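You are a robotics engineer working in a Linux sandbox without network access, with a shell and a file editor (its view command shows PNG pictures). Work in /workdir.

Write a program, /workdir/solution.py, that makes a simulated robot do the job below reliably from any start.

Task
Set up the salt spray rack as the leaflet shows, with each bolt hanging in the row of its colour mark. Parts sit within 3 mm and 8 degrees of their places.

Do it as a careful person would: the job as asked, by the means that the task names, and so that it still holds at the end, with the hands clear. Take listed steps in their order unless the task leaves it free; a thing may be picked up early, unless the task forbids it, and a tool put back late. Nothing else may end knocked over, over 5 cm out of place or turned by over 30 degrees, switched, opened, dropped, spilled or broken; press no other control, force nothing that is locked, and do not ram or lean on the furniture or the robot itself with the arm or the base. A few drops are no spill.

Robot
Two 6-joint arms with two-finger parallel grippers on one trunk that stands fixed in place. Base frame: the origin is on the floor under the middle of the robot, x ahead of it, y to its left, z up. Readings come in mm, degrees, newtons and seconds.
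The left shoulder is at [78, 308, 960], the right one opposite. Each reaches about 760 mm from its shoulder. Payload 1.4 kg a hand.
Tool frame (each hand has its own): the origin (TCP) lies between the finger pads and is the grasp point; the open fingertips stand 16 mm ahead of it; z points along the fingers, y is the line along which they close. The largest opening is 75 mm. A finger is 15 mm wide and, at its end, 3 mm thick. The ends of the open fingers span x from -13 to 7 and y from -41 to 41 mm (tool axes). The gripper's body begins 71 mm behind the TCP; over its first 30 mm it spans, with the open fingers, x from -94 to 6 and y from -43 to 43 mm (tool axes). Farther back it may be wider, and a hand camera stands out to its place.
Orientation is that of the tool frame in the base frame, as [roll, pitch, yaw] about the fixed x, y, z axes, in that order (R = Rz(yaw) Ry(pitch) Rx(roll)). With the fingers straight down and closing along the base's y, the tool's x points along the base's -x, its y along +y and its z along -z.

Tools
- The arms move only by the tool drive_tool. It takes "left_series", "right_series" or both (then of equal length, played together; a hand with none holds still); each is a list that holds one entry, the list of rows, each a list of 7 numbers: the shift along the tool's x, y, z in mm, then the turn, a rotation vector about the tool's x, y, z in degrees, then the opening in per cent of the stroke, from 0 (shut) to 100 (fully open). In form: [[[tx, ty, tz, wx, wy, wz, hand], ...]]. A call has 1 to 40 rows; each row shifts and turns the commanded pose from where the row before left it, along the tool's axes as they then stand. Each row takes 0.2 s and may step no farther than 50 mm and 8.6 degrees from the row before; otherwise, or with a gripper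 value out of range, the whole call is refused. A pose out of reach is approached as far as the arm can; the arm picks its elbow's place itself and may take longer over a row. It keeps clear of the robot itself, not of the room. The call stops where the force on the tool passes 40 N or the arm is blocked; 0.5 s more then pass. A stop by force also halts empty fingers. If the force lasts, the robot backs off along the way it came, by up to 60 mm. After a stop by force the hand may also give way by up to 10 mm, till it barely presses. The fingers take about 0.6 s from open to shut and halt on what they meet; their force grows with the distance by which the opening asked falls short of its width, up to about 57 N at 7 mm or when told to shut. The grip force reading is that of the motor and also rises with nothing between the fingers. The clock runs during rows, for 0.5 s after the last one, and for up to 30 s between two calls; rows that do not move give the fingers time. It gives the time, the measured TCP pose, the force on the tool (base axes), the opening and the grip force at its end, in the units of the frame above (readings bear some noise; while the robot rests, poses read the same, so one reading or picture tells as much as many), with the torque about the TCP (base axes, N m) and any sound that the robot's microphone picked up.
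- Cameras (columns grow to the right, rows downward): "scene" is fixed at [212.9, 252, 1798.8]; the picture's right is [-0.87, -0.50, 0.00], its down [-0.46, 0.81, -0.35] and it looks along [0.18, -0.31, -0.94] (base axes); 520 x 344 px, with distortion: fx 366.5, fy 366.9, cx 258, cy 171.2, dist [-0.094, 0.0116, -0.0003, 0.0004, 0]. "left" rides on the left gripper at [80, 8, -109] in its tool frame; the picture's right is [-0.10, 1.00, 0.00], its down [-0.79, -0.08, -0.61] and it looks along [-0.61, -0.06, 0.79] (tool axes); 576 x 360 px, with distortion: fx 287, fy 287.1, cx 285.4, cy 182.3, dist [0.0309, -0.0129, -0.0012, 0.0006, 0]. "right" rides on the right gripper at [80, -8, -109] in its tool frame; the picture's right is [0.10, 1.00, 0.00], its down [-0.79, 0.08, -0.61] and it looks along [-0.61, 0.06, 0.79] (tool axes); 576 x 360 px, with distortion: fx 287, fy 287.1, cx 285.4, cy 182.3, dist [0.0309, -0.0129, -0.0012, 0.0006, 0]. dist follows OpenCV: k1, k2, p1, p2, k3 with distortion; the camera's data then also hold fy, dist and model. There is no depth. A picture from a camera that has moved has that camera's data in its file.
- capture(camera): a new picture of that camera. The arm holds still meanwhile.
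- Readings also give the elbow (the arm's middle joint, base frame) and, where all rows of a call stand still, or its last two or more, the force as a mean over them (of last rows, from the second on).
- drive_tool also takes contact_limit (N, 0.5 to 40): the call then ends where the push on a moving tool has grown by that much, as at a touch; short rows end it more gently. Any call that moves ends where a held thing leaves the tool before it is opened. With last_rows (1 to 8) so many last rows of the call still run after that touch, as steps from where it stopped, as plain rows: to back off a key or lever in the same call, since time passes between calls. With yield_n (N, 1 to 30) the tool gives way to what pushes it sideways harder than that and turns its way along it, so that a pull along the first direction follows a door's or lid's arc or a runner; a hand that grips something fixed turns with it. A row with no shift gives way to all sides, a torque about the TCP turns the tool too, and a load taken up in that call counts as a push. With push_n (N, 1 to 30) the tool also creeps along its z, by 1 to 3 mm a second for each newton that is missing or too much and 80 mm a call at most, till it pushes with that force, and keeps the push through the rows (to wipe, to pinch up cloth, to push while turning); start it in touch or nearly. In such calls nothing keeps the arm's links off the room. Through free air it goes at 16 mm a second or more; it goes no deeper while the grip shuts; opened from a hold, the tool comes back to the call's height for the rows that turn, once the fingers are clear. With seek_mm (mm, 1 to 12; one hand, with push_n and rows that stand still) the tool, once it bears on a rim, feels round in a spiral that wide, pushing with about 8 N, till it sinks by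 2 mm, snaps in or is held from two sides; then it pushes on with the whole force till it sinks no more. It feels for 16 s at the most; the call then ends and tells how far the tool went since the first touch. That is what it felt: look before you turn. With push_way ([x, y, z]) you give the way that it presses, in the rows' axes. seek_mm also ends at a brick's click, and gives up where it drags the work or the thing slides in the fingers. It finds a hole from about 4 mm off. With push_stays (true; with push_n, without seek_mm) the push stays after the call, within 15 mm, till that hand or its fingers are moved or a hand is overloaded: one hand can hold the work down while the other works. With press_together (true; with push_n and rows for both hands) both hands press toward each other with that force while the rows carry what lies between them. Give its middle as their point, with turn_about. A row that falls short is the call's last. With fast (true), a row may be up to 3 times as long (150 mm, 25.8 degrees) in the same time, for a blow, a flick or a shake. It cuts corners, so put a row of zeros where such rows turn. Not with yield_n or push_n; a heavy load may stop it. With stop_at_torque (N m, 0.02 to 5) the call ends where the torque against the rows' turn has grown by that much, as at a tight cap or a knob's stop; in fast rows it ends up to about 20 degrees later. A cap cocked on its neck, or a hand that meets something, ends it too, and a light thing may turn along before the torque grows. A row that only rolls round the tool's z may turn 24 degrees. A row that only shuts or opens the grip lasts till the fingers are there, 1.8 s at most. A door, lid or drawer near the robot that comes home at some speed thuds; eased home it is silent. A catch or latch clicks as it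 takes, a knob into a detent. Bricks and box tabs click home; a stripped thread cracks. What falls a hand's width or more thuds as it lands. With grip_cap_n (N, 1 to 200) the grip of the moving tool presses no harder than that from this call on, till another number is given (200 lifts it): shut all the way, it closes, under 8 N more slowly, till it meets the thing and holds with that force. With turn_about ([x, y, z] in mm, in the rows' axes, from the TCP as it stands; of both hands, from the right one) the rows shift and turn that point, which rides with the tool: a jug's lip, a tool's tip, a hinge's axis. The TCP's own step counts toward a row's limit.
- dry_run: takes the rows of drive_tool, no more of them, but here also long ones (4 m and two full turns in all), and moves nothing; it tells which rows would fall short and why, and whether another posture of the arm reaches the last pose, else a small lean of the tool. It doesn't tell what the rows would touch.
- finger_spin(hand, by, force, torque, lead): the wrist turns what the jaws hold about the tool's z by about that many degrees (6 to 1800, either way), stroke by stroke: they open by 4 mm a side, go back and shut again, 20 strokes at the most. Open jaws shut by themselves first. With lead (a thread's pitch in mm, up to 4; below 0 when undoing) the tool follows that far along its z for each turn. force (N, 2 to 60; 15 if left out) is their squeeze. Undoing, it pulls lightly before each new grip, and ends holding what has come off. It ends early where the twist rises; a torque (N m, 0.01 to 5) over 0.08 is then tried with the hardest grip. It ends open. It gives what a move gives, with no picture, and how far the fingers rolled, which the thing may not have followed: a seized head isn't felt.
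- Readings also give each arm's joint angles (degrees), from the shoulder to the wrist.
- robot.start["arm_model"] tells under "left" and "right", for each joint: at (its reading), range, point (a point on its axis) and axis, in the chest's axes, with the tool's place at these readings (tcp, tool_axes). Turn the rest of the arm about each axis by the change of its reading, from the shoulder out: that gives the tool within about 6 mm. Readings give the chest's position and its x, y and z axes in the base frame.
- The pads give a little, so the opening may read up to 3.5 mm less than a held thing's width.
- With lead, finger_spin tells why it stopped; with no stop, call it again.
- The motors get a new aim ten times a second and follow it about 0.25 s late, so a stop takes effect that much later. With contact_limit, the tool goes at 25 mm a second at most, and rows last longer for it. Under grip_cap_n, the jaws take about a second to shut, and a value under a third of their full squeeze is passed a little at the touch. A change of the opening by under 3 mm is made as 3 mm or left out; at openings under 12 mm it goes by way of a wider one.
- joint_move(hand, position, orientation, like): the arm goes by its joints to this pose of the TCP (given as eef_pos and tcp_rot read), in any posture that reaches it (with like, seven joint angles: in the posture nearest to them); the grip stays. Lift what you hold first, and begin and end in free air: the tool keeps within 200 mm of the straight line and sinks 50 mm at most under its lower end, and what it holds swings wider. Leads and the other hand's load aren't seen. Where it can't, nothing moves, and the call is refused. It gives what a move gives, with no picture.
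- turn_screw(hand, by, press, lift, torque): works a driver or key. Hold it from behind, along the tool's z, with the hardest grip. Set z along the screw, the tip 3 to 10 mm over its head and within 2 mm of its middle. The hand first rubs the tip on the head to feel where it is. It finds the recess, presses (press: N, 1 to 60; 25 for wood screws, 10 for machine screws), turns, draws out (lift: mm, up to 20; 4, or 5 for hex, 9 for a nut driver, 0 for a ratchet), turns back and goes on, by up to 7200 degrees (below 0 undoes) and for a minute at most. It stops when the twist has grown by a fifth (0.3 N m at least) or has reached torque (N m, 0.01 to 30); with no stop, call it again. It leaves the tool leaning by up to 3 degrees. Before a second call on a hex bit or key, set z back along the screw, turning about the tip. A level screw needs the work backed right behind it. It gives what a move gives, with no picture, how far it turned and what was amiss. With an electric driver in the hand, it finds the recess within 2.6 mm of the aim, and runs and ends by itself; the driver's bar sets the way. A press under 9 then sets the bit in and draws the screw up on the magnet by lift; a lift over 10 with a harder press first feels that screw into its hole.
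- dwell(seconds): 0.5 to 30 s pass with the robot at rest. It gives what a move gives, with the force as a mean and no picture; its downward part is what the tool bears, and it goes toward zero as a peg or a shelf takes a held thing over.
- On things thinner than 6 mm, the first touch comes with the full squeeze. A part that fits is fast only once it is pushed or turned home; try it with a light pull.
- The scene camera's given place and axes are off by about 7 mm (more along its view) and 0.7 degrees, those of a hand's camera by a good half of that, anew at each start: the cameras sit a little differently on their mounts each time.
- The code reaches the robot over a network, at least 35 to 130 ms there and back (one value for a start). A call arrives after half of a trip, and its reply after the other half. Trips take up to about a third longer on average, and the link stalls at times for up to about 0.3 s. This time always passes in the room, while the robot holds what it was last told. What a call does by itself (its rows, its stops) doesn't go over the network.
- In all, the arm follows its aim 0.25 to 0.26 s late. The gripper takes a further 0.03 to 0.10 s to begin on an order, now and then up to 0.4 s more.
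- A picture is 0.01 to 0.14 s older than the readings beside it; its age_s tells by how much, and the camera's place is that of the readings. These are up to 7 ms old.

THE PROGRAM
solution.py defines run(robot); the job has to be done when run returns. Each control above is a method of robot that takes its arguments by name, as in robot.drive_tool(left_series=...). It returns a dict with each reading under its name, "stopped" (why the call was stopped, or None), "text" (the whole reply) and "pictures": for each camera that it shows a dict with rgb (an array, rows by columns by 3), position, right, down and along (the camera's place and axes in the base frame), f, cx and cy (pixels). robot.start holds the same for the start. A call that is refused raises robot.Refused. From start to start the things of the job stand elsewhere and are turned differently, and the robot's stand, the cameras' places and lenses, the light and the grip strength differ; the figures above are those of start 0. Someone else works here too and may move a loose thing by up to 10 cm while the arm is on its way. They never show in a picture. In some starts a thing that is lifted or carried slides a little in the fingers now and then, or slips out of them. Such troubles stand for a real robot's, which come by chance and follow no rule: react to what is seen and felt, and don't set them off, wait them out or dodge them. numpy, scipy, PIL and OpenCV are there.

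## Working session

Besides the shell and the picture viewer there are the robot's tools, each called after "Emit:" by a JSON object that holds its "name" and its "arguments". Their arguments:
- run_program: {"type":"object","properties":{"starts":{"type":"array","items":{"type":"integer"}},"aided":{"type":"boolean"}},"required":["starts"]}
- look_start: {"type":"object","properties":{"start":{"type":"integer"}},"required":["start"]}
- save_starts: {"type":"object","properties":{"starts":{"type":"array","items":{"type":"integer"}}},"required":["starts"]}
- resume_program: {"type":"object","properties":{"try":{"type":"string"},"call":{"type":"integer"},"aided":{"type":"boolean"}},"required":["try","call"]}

Start 0 reads:
time_s: 0.0
left_eef_pos: [287.8, 423.1, 969.3]
left_tcp_rot: [179.0, -0.7, -179.7]
left_wrist_force: [-0.3, -0.1, 0.1]
left_torque: [0.02, 0.04, 0.05]
left_opening: 74.9
left_finger_force: 0.1
left_joint angles: [-23.7, 6.0, 0.0, 100.8, 73.4, 91.2, -23.4]
left_elbow: [103.9, 318.9, 1222.8]
right_eef_pos: [229.0, -499.3, 1000.6]
right_tcp_rot: [-178.8, -0.2, 179.7]
right_wrist_force: [0.5, -0.2, 0.2]
right_torque: [-0.04, 0.03, -0.03]
right_opening: 74.9
right_finger_force: 0.0
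right_joint angles: [-42.5, 3.8, 0.0, 96.0, 79.5, 91.0, -42.2]
right_elbow: [88.0, -325.1, 1222.9]
chest position: [0.2, 0.1, 959.9]
chest axes: [[1.0, 0.0, 0.0], [0.0, 1.0, 0.0], [0.0, 0.0, 1.0]]
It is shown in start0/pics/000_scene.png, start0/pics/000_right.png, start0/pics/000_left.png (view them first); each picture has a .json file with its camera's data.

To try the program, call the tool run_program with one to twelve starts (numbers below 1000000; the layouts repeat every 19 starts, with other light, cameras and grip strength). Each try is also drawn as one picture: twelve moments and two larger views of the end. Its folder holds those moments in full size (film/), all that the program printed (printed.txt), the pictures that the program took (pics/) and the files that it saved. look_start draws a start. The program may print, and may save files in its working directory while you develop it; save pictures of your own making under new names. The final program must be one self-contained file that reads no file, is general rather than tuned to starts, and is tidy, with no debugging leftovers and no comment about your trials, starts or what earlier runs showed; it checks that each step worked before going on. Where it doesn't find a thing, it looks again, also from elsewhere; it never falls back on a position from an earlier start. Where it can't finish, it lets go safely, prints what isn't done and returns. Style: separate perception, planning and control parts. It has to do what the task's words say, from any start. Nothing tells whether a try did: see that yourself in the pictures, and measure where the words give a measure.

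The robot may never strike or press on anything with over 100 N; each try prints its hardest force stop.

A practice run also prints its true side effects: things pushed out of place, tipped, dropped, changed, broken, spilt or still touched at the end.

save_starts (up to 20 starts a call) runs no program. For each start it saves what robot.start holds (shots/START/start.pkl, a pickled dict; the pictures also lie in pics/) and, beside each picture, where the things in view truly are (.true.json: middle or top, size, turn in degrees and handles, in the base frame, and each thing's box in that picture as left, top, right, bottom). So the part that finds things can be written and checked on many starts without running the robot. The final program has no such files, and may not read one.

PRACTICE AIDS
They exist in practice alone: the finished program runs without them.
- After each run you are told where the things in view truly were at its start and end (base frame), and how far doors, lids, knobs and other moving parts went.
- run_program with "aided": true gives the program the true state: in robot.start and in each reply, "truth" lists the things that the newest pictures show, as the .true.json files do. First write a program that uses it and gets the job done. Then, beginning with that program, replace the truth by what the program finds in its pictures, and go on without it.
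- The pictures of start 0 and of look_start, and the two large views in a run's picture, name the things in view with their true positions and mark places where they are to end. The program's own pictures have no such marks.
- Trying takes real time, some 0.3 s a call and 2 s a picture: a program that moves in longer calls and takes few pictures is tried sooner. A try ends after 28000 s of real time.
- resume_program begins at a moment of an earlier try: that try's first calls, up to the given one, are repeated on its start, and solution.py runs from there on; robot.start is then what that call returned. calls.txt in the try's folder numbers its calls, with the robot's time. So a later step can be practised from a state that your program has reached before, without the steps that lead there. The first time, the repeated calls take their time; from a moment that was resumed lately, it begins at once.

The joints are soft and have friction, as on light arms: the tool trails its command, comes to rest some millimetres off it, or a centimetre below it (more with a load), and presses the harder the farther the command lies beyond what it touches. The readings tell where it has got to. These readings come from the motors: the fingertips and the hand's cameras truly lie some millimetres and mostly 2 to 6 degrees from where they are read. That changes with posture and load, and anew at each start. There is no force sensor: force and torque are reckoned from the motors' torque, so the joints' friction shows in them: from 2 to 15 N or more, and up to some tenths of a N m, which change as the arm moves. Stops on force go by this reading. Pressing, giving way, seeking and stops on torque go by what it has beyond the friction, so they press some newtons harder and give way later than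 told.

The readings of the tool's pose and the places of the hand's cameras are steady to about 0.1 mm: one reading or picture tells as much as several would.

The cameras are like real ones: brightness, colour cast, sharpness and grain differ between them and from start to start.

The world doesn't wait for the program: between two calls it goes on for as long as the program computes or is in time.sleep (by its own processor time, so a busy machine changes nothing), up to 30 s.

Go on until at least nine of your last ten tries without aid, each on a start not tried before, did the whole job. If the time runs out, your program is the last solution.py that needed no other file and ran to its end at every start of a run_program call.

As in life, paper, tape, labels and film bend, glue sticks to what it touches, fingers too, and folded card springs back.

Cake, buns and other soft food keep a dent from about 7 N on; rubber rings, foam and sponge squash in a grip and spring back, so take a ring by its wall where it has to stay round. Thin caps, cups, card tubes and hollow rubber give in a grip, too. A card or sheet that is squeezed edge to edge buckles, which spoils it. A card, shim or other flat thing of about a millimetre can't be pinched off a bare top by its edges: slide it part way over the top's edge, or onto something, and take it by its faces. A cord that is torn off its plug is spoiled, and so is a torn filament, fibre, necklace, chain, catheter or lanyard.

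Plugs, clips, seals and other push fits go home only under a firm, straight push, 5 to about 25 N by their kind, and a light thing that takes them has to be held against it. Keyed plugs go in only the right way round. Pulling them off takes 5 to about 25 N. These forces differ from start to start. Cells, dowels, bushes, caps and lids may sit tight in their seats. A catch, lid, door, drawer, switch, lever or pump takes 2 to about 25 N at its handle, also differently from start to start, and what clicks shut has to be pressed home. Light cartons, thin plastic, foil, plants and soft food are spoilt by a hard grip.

```bash
cd /workdir; ls -laR . | head -50; cat start0/pics/*.json; nproc; free -g; python3 -c "import cv2, scipy, numpy; print(cv2.__version__, scipy.__version__, numpy.__version__)"
```

```text
.:
total 16
drwxr-xr-x  4 agent agent 4096 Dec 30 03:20 .
drwxr-xr-x 22 root  root  4096 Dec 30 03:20 ..
drwxr-xr-x  2 agent agent 4096 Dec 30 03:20 pics
drwxr-xr-x  3 agent agent 4096 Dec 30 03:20 start0

./pics:
total 8
drwxr-xr-x 2 agent agent 4096 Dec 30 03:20 .
drwxr-xr-x 4 agent agent 4096 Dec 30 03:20 ..

./start0:
total 12
drwxr-xr-x 3 agent agent 4096 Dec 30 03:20 .
drwxr-xr-x 4 agent agent 4096 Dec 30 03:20 ..
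drwxr-xr-x 2 agent agent 4096 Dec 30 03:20 pics

./start0/pics:
total 876
drwxr-xr-x 2 agent agent   4096 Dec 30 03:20 .
drwxr-xr-x 3 agent agent   4096 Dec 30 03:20 ..
-rw-r--r-- 1 agent agent    272 Jan  1  1970 000_left.json
-rw-r--r-- 1 agent agent 318984 Jan  1  1970 000_left.png
-rw-r--r-- 1 agent agent    277 Jan  1  1970 000_right.json
-rw-r--r-- 1 agent agent 265225 Jan  1  1970 000_right.png
-rw-r--r-- 1 agent agent    275 Jan  1  1970 000_scene.json
-rw-r--r-- 1 agent agent 288601 Jan  1  1970 000_scene.png
{"position": [208.6, 430.6, 1081.5], "right": [0.092, 0.9956, 0.0172], "down": [0.7956, -0.0839, 0.6], "along": [0.5989, -0.0415, -0.7998], "f": 287.0, "cx": 285.4, "cy": 182.3, "fy": 287.1, "dist": [0.0309, -0.0129, -0.0012, 0.0006, 0], "model": "radial", "age_s": 0.116}{"position": [149.4, -504.4, 1109.5], "right": [-0.0922, 0.9956, -0.0183], "down": [0.7908, 0.0845, 0.6062], "along": [0.6051, 0.0414, -0.7951], "f": 287.0, "cx": 285.4, "cy": 182.3, "fy": 287.1, "dist": [0.0309, -0.0129, -0.0012, 0.0006, 0], "model": "radial", "age_s": 0.123}{"position": [212.9, 252.0, 1798.8], "right": [-0.8679, -0.4967, 0.0], "down": [-0.4647, 0.8119, -0.3533], "along": [0.1755, -0.3066, -0.9355], "f": 366.5, "cx": 258.0, "cy": 171.2, "fy": 366.9, "dist": [-0.094, 0.0116, -0.0003, 0.0004, 0], "model": "radial", "age_s": 0.137}2
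               total        used        free      shared  buff/cache   available
Mem:               3           0           3           0           0           3
Swap:              0           0           0
4.12.0 1.16.1 2.3.5
```

View /workdir/start0/pics/000_scene.png

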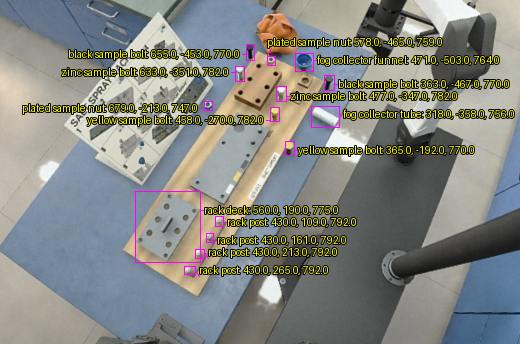

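View /workdir/start0/pics/000_right.png

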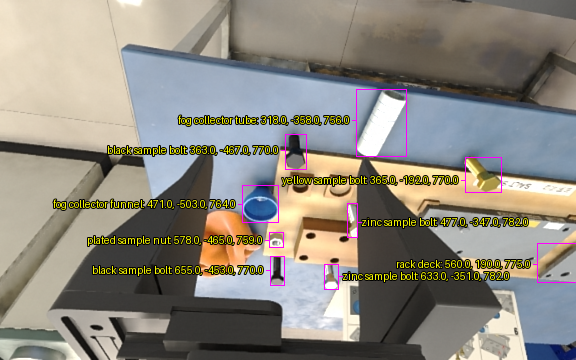

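View /workdir/start0/pics/000_left.png

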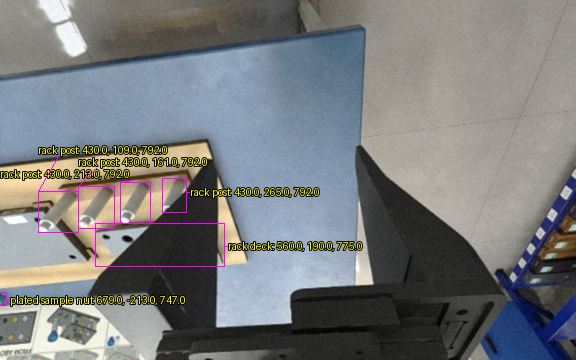

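Emit:
{"name": "save_starts", "arguments": {"starts": [0,1,2,3,4,5,6,7,8,9,10,11,12,13,14,15,16,17,18]}}

```text
shots/0: start.pkl, pics/000_scene.true.json, pics/000_right.true.json, pics/000_left.true.json
shots/1: start.pkl, pics/000_scene.true.json, pics/000_right.true.json, pics/000_left.true.json
shots/2: start.pkl, pics/000_scene.true.json, pics/000_right.true.json, pics/000_left.true.json
shots/3: start.pkl, pics/000_scene.true.json, pics/000_right.true.json, pics/000_left.true.json
shots/4: start.pkl, pics/000_scene.true.json, pics/000_right.true.json, pics/000_left.true.json
shots/5: start.pkl, pics/000_scene.true.json, pics/000_right.true.json, pics/000_left.true.json
shots/6: start.pkl, pics/000_scene.true.json, pics/000_right.true.json, pics/000_left.true.json
shots/7: start.pkl, pics/000_scene.true.json, pics/000_right.true.json, pics/000_left.true.json
shots/8: start.pkl, pics/000_scene.true.json, pics/000_right.true.json, pics/000_left.true.json
shots/9: start.pkl, pics/000_scene.true.json, pics/000_right.true.json, pics/000_left.true.json
shots/10: start.pkl, pics/000_scene.true.json, pics/000_right.true.json, pics/000_left.true.json
shots/11: start.pkl, pics/000_scene.true.json, pics/000_right.true.json, pics/000_left.true.json
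shots/12: start.pkl, pics/000_scene.true.json, pics/000_right.true.json, pics/000_left.true.json
shots/13: start.pkl, pics/000_scene.true.json, pics/000_right.true.json, pics/000_left.true.json
shots/14: start.pkl, pics/000_scene.true.json, pics/000_right.true.json, pics/000_left.true.json
shots/15: start.pkl, pics/000_scene.true.json, pics/000_right.true.json, pics/000_left.true.json
shots/16: start.pkl, pics/000_scene.true.json, pics/000_right.true.json, pics/000_left.true.json
shots/17: start.pkl, pics/000_scene.true.json, pics/000_right.true.json, pics/000_left.true.json
shots/18: start.pkl, pics/000_scene.true.json, pics/000_right.true.json, pics/000_left.true.json
```

```bash
cd /workdir; ls shots/0 shots/0/pics; cat shots/0/pics/000_scene.true.json; python3 -c "
import pickle
d=pickle.load(open('shots/0/start.pkl','rb'))
for k,v in d.items():
    if k=='pictures':
        for c,p in v.items():
            print(c,{a:(b if a!='rgb' else b.shape) for a,b in p.items()})
    else: print(k,':',v)
"
```

```text
shots/0:
pics
start.pkl

shots/0/pics:
000_left.json
000_left.png
000_left.true.json
000_right.json
000_right.png
000_right.true.json
000_scene.json
000_scene.png
000_scene.true.json
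{"time_s": 0.0, "things": [{"name": "plated sample nut", "centre": [679.0, -213.0, 747.0], "size": [24.0, 28.0, 14.0], "yaw": 103.0, "tilt": 0, "foot_top_z": [740.0, 754.0], "box": [204, 101, 212, 110]}, {"name": "plated sample nut", "centre": [578.0, -465.0, 759.0], "size": [24.0, 28.0, 14.0], "yaw": -10.0, "tilt": 0, "foot_top_z": [752.0, 766.0], "box": [267, 56, 275, 65]}, {"name": "rack post", "centre": [430.0, 265.0, 792.0], "size": [16.0, 16.0, 76.0], "yaw": -90.0, "tilt": 0, "foot_top_z": [754.0, 830.0], "box": [184, 266, 195, 274]}, {"name": "rack post", "centre": [430.0, 213.0, 792.0], "size": [16.0, 16.0, 76.0], "yaw": -90.0, "tilt": 0, "foot_top_z": [754.0, 830.0], "box": [195, 249, 204, 258]}, {"name": "rack post", "centre": [430.0, 161.0, 792.0], "size": [16.0, 16.0, 76.0], "yaw": -90.0, "tilt": 0, "foot_top_z": [754.0, 830.0], "box": [206, 233, 213, 242]}, {"name": "rack post", "centre": [430.0, 109.0, 792.0], "size": [16.0, 16.0, 76.0], "yaw": -90.0, "tilt": 0, "foot_top_z": [754.0, 830.0], "box": [215, 216, 223, 226]}, {"name": "rack deck", "centre": [560.0, 190.0, 775.0], "size": [174.0, 112.0, 30.0], "yaw": -90.0, "tilt": 0, "foot_top_z": [760.0, 790.0], "box": [135, 191, 200, 262]}, {"name": "zinc sample bolt", "centre": [633.0, -351.0, 782.0], "size": [24.0, 28.0, 60.0], "yaw": 69.0, "tilt": 0, "foot_top_z": [752.0, 812.0], "box": [235, 66, 244, 81]}, {"name": "zinc sample bolt", "centre": [477.0, -347.0, 782.0], "size": [24.0, 28.0, 60.0], "yaw": 123.0, "tilt": 0, "foot_top_z": [752.0, 812.0], "box": [276, 86, 286, 101]}, {"name": "yellow sample bolt", "centre": [365.0, -192.0, 770.0], "size": [24.0, 28.0, 60.0], "yaw": -142.0, "tilt": 0, "foot_top_z": [740.0, 800.0], "box": [285, 141, 294, 155]}, {"name": "yellow sample bolt", "centre": [458.0, -270.0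, 782.0], "size": [24.0, 28.0, 60.0], "yaw": -101.0, "tilt": 0, "foot_top_z": [752.0, 812.0], "box": [270, 107, 279, 121]}, {"name": "black sample bolt", "centre": [655.0, -453.0, 770.0], "size": [24.0, 28.0, 60.0], "yaw": -39.0, "tilt": 0, "foot_top_z": [740.0, 800.0], "box": [246, 44, 254, 60]}, {"name": "black sample bolt", "centre": [363.0, -467.0, 770.0], "size": [24.0, 28.0, 60.0], "yaw": -67.0, "tilt": 0, "foot_top_z": [740.0, 800.0], "box": [324, 75, 334, 90]}, {"name": "fog collector tube", "centre": [318.0, -358.0, 756.0], "size": [31.0, 31.0, 85.0], "yaw": -94.0, "tilt": 90, "foot_top_z": [736.0, 776.0], "box": [311, 106, 339, 127]}, {"name": "fog collector funnel", "centre": [471.0, -503.0, 764.0], "size": [56.0, 56.0, 48.0], "yaw": 76.0, "tilt": 0, "foot_top_z": [740.0, 788.0], "box": [295, 53, 313, 71]}]}stopped : None
text : time_s: 0.0
left_eef_pos: [287.8, 423.1, 969.3]
left_tcp_rot: [179.0, -0.7, -179.7]
left_wrist_force: [-0.3, -0.1, 0.1]
left_torque: [0.02, 0.04, 0.05]
left_opening: 74.9
left_finger_force: 0.1
left_joint angles: [-23.7, 6.0, 0.0, 100.8, 73.4, 91.2, -23.4]
left_elbow: [103.9, 318.9, 1222.8]
right_eef_pos: [229.0, -499.3, 1000.6]
right_tcp_rot: [-178.8, -0.2, 179.7]
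right_wrist_force: [0.5, -0.2, 0.2]
right_torque: [-0.04, 0.03, -0.03]
right_opening: 74.9
right_finger_force: 0.0
right_joint angles: [-42.5, 3.8, 0.0, 96.0, 79.5, 91.0, -42.2]
right_elbow: [88.0, -325.1, 1222.9]
chest position: [0.2, 0.1, 959.9]
chest axes: [[1.0, 0.0, 0.0], [0.0, 1.0, 0.0], [0.0, 0.0, 1.0]]
time_s : 0.0
left_eef_pos : [287.8, 423.1, 969.3]
left_tcp_rot : [179.0, -0.7, -179.7]
left_wrist_force : [-0.3, -0.1, 0.1]
left_torque : [0.02, 0.04, 0.05]
left_opening : 74.9
left_finger_force : 0.1
left_joint angles : [-23.7, 6.0, 0.0, 100.8, 73.4, 91.2, -23.4]
left_elbow : [103.9, 318.9, 1222.8]
right_eef_pos : [229.0, -499.3, 1000.6]
right_tcp_rot : [-178.8, -0.2, 179.7]
right_wrist_force : [0.5, -0.2, 0.2]
right_torque : [-0.04, 0.03, -0.03]
right_opening : 74.9
right_finger_force : 0.0
right_joint angles : [-42.5, 3.8, 0.0, 96.0, 79.5, 91.0, -42.2]
right_elbow : [88.0, -325.1, 1222.9]
chest position : [0.2, 0.1, 959.9]
chest axes : [[1.0, 0.0, 0.0], [0.0, 1.0, 0.0], [0.0, 0.0, 1.0]]
scene {'position': array([ 212.9,  252. , 1798.8]), 'right': array([-0.8679, -0.4967,  0.    ]), 'down': array([-0.4647,  0.8119, -0.3533]), 'along': array([ 0.1755, -0.3066, -0.9355]), 'f': 366.5, 'cx': 258.0, 'cy': 171.2, 'fy': 366.9, 'dist': array([-0.094 ,  0.0116, -0.0003,  0.0004,  0.    ]), 'model': 'radial', 'age_s': 0.137, 'rgb': (344, 520, 3)}
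right {'position': array([ 149.4, -504.4, 1109.5]), 'right': array([-0.0922,  0.9956, -0.0183]), 'down': array([0.7908, 0.0845, 0.6062]), 'along': array([ 0.6051,  0.0414, -0.7951]), 'f': 287.0, 'cx': 285.4, 'cy': 182.3, 'fy': 287.1, 'dist': array([ 0.0309, -0.0129, -0.0012,  0.0006,  0.    ]), 'model': 'radial', 'age_s': 0.123, 'rgb': (360, 576, 3)}
left {'position': array([ 208.6,  430.6, 1081.5]), 'right': array([0.092 , 0.9956, 0.0172]), 'down': array([ 0.7956, -0.0839,  0.6   ]), 'along': array([ 0.5989, -0.0415, -0.7998]), 'f': 287.0, 'cx': 285.4, 'cy': 182.3, 'fy': 287.1, 'dist': array([ 0.0309, -0.0129, -0.0012,  0.0006,  0.    ]), 'model': 'radial', 'age_s': 0.116, 'rgb': (360, 576, 3)}
arm_model : {'left': {'at': [-23.73, 5.99, 0.0, 100.83, 73.42, 91.19, -23.45], 'range': [[-148.0, 173.0], [-88.0, 118.0], [0.0, 0.0], [2.0, 175.0], [-88.0, 88.0], [2.0, 178.0], [-118.0, 118.0]], 'point': [[60.0, 300.0, -40.9], [78.3, 308.0, 0.0], [78.3, 308.0, 0.0], [103.6, 319.1, 262.6], [334.1, 420.5, 249.1], [370.0, 436.3, 174.9], [333.4, 421.0, 139.8]], 'axis': [[0.0, 0.0, -1.0], [-0.4024, 0.9154, 0.0], [0.0, 0.0, 0.0], [-0.4024, 0.9154, 0.0], [-0.4024, 0.9154, 0.0], [0.9154, 0.4024, -0.0042], [0.0122, -0.0174, 0.9998]], 'slides': [False, False, False, False, False, False, False], 'tcp': [287.8, 423.1, 9.3], 'tool_axes': [[-0.9999, -0.005, 0.0121], [-0.0048, 0.9998, 0.0175], [-0.0122, 0.0174, -0.9998]]}, 'right': {'at': [-42.54, 3.82, 0.0, 96.03, 79.54, 91.02, -42.2], 'range': [[-148.0, 173.0], [-88.0, 118.0], [0.0, 0.0], [2.0, 175.0], [-88.0, 88.0], [2.0, 178.0], [-118.0, 118.0]], 'point': [[60.0, -300.0, -40.9], [74.8, -313.5, 0.0], [74.8, -313.5, 0.0], [87.7, -325.4, 263.4], [273.2, -495.5, 280.6], [302.8, -522.8, 207.0], [273.6, -496.8, 171.3]], 'axis': [[0.0, 0.0, 1.0],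 [0.6761, 0.7368, 0.0], [0.0, 0.0, 0.0], [0.6761, 0.7368, 0.0], [0.6761, 0.7368, 0.0], [-0.7368, 0.676, -0.0104], [-0.0044, -0.0202, -0.9998]], 'slides': [False, False, False, False, False, False, False], 'tcp': [229.0, -499.2, 40.5], 'tool_axes': [[-1.0, 0.0061, 0.0042], [0.006, 0.9998, -0.0202], [-0.0044, -0.0202, -0.9998]]}}
```

```bash
cd /workdir; mkdir -p v; python3 -c "
import pickle,cv2
d=pickle.load(open('shots/0/start.pkl','rb'))
im=d['pictures']['scene']['rgb'][...,::-1]
cv2.imwrite('v/a.png',cv2.resize(im,None,fx=3,fy=3,interpolation=cv2.INTER_CUBIC))
"
```

```text
(no output)
```

View /workdir/v/a.png

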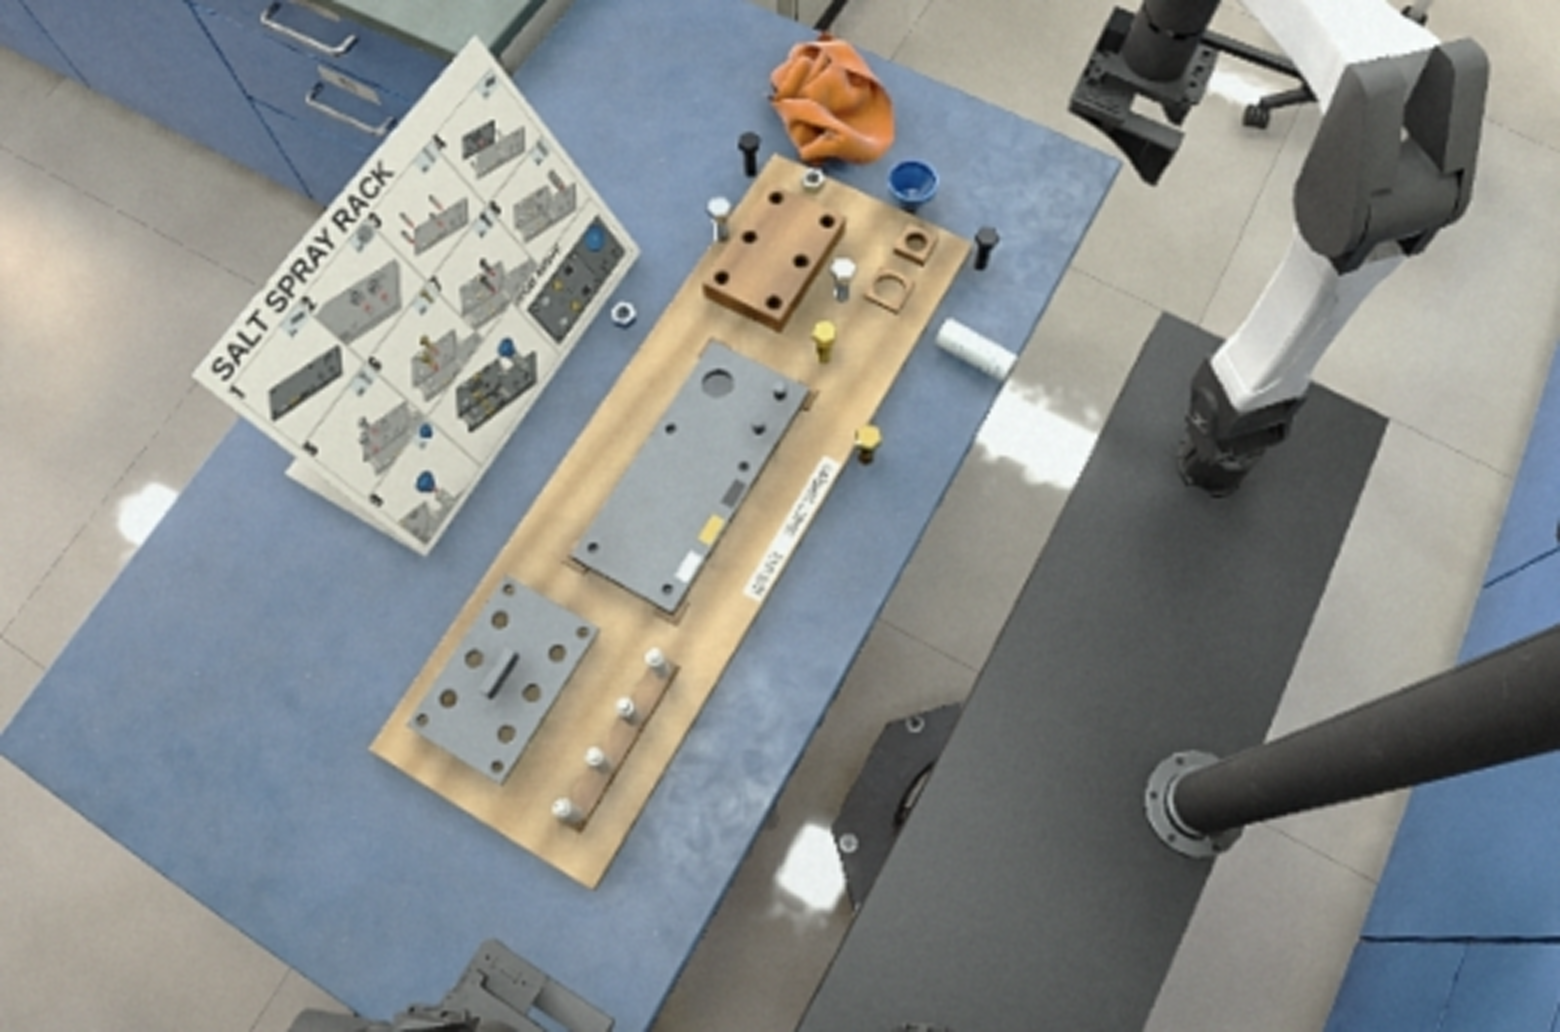

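```bash
cd /workdir; python3 -c "
import pickle,cv2,numpy as np
ims=[]
for s in range(19):
    d=pickle.load(open(f'shots/{s}/start.pkl','rb'))
    im=d['pictures']['scene']['rgb'][...,::-1].copy()
    print(s,im.shape,d['pictures']['scene']['position'],d['pictures']['scene']['along'],d['pictures']['scene']['f'],d['left_eef_pos'],d['right_eef_pos'],d['chest position'])
    cv2.putText(im,str(s),(5,25),0,0.8,(0,0,255),2)
    ims.append(cv2.resize(im,(780,516),interpolation=cv2.INTER_CUBIC))
ims.append(np.zeros_like(ims[0]))
for k in range(5):
    cv2.imwrite(f'v/m{k}.png',np.vstack([np.hstack(ims[4*k:4*k+2]),np.hstack(ims[4*k+2:4*k+4])]))
"
```

```text
0 (344, 520, 3) [ 212.9  252.  1798.8] [ 0.1755 -0.3066 -0.9355] 366.5 [287.8, 423.1, 969.3] [229.0, -499.3, 1000.6] [0.2, 0.1, 959.9]
1 (344, 520, 3) [ 241.9   -6.8 1856. ] [ 0.1123 -0.106  -0.988 ] 300.3 [298.5, 401.4, 968.9] [296.4, -263.4, 993.7] [0.0, 0.0, 960.0]
2 (344, 520, 3) [  23.2 -619.7 2097.9] [ 0.2077  0.3505 -0.9132] 429.7 [272.6, -10.8, 974.1] [306.0, -248.2, 971.2] [-0.1, -0.1, 960.0]
3 (344, 520, 3) [ 223.8  216.4 1760.1] [ 0.1664 -0.3143 -0.9346] 361.6 [275.6, 3.4, 972.6] [302.9, -245.8, 1026.5] [0.1, -0.0, 959.9]
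4 (344, 520, 3) [ 189.   133.1 1768.2] [ 0.2028 -0.3067 -0.93  ] 320.8 [274.8, 23.4, 972.2] [203.5, -521.5, 1012.6] [0.0, -0.0, 960.1]
5 (344, 520, 3) [ 164.5  153.9 1830.7] [ 0.2173 -0.1718 -0.9609] 389.7 [256.8, 90.0, 1023.6] [262.5, -459.6, 997.8] [0.1, 0.0, 959.8]
6 (344, 520, 3) [  98.6  227.8 2083.9] [ 0.2506 -0.3042 -0.9191] 429.7 [275.2, -0.3, 972.9] [181.1, -529.0, 970.3] [-0.2, 0.0, 959.9]
7 (344, 520, 3) [-201.2  630.2 1912.1] [ 0.3525 -0.4867 -0.7993] 429.7 [307.6, 130.7, 972.0] [296.1, -153.8, 1024.0] [0.2, 0.0, 960.2]
8 (344, 520, 3) [ 179.3  138.2 1801.9] [ 0.0989 -0.206  -0.9736] 331.3 [272.1, -10.6, 973.5] [348.8, -334.9, 972.0] [-0.0, 0.1, 960.1]
9 (344, 520, 3) [ 129.2   59.6 1814.1] [ 0.2797 -0.1272 -0.9516] 318.8 [280.8, 430.4, 969.0] [235.0, -490.5, 968.2] [-0.0, -0.0, 960.0]
10 (344, 520, 3) [ 163.7  169.3 1784.3] [ 0.2074 -0.2448 -0.9471] 398.1 [269.9, 56.3, 993.8] [242.0, -487.1, 1033.5] [0.0, 0.2, 960.1]
11 (344, 520, 3) [  -60.3 -1073.9  1599.2] [ 0.4016  0.6851 -0.6078] 429.7 [263.9, 65.7, 972.0] [278.6, -183.3, 1019.9] [0.0, -0.1, 960.1]
12 (344, 520, 3) [ 270.   104.2 1821.8] [ 0.1389 -0.1986 -0.9702] 370.4 [270.2, 61.3, 1003.2] [242.6, -482.5, 1018.3] [0.2, -0.1, 960.0]
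13 (344, 520, 3) [ 157.3  209.1 1782.7] [ 0.2726 -0.2703 -0.9234] 385.5 [260.6, 78.8, 996.3] [310.5, -242.1, 971.2] [-0.1, 0.0, 959.8]
14 (344, 520, 3) [ 258.3  -38.  1880.3] [ 0.1752  0.057  -0.9829] 386.8 [271.7, 446.6, 968.2] [250.2, -479.1, 969.9] [-0.1, 0.2, 960.0]
15 (344, 520, 3) [  18.7   -9.8 1477.7] [ 0.4325 -0.065  -0.8993] 255.8 [272.3, 47.8, 972.0] [327.0, -222.2, 971.6] [-0.1, -0.1, 959.9]
16 (344, 520, 3) [ 281.8  271.5 1787.8] [ 0.1042 -0.2608 -0.9598] 313.3 [310.3, 126.8, 971.5] [263.1, -459.6, 1018.5] [-0.1, 0.0, 960.1]
17 (344, 520, 3) [ 265.5  -33.1 1866.7] [ 0.103   0.0695 -0.9922] 313.3 [274.6, 447.3, 1024.3] [250.8, -477.7, 969.9] [0.1, 0.3, 960.0]
18 (344, 520, 3) [  14.9  -96.5 1774. ] [ 0.3817  0.001  -0.9243] 429.7 [270.6, 52.2, 971.7] [203.6, -518.8, 971.1] [0.1, 0.0, 960.1]
```

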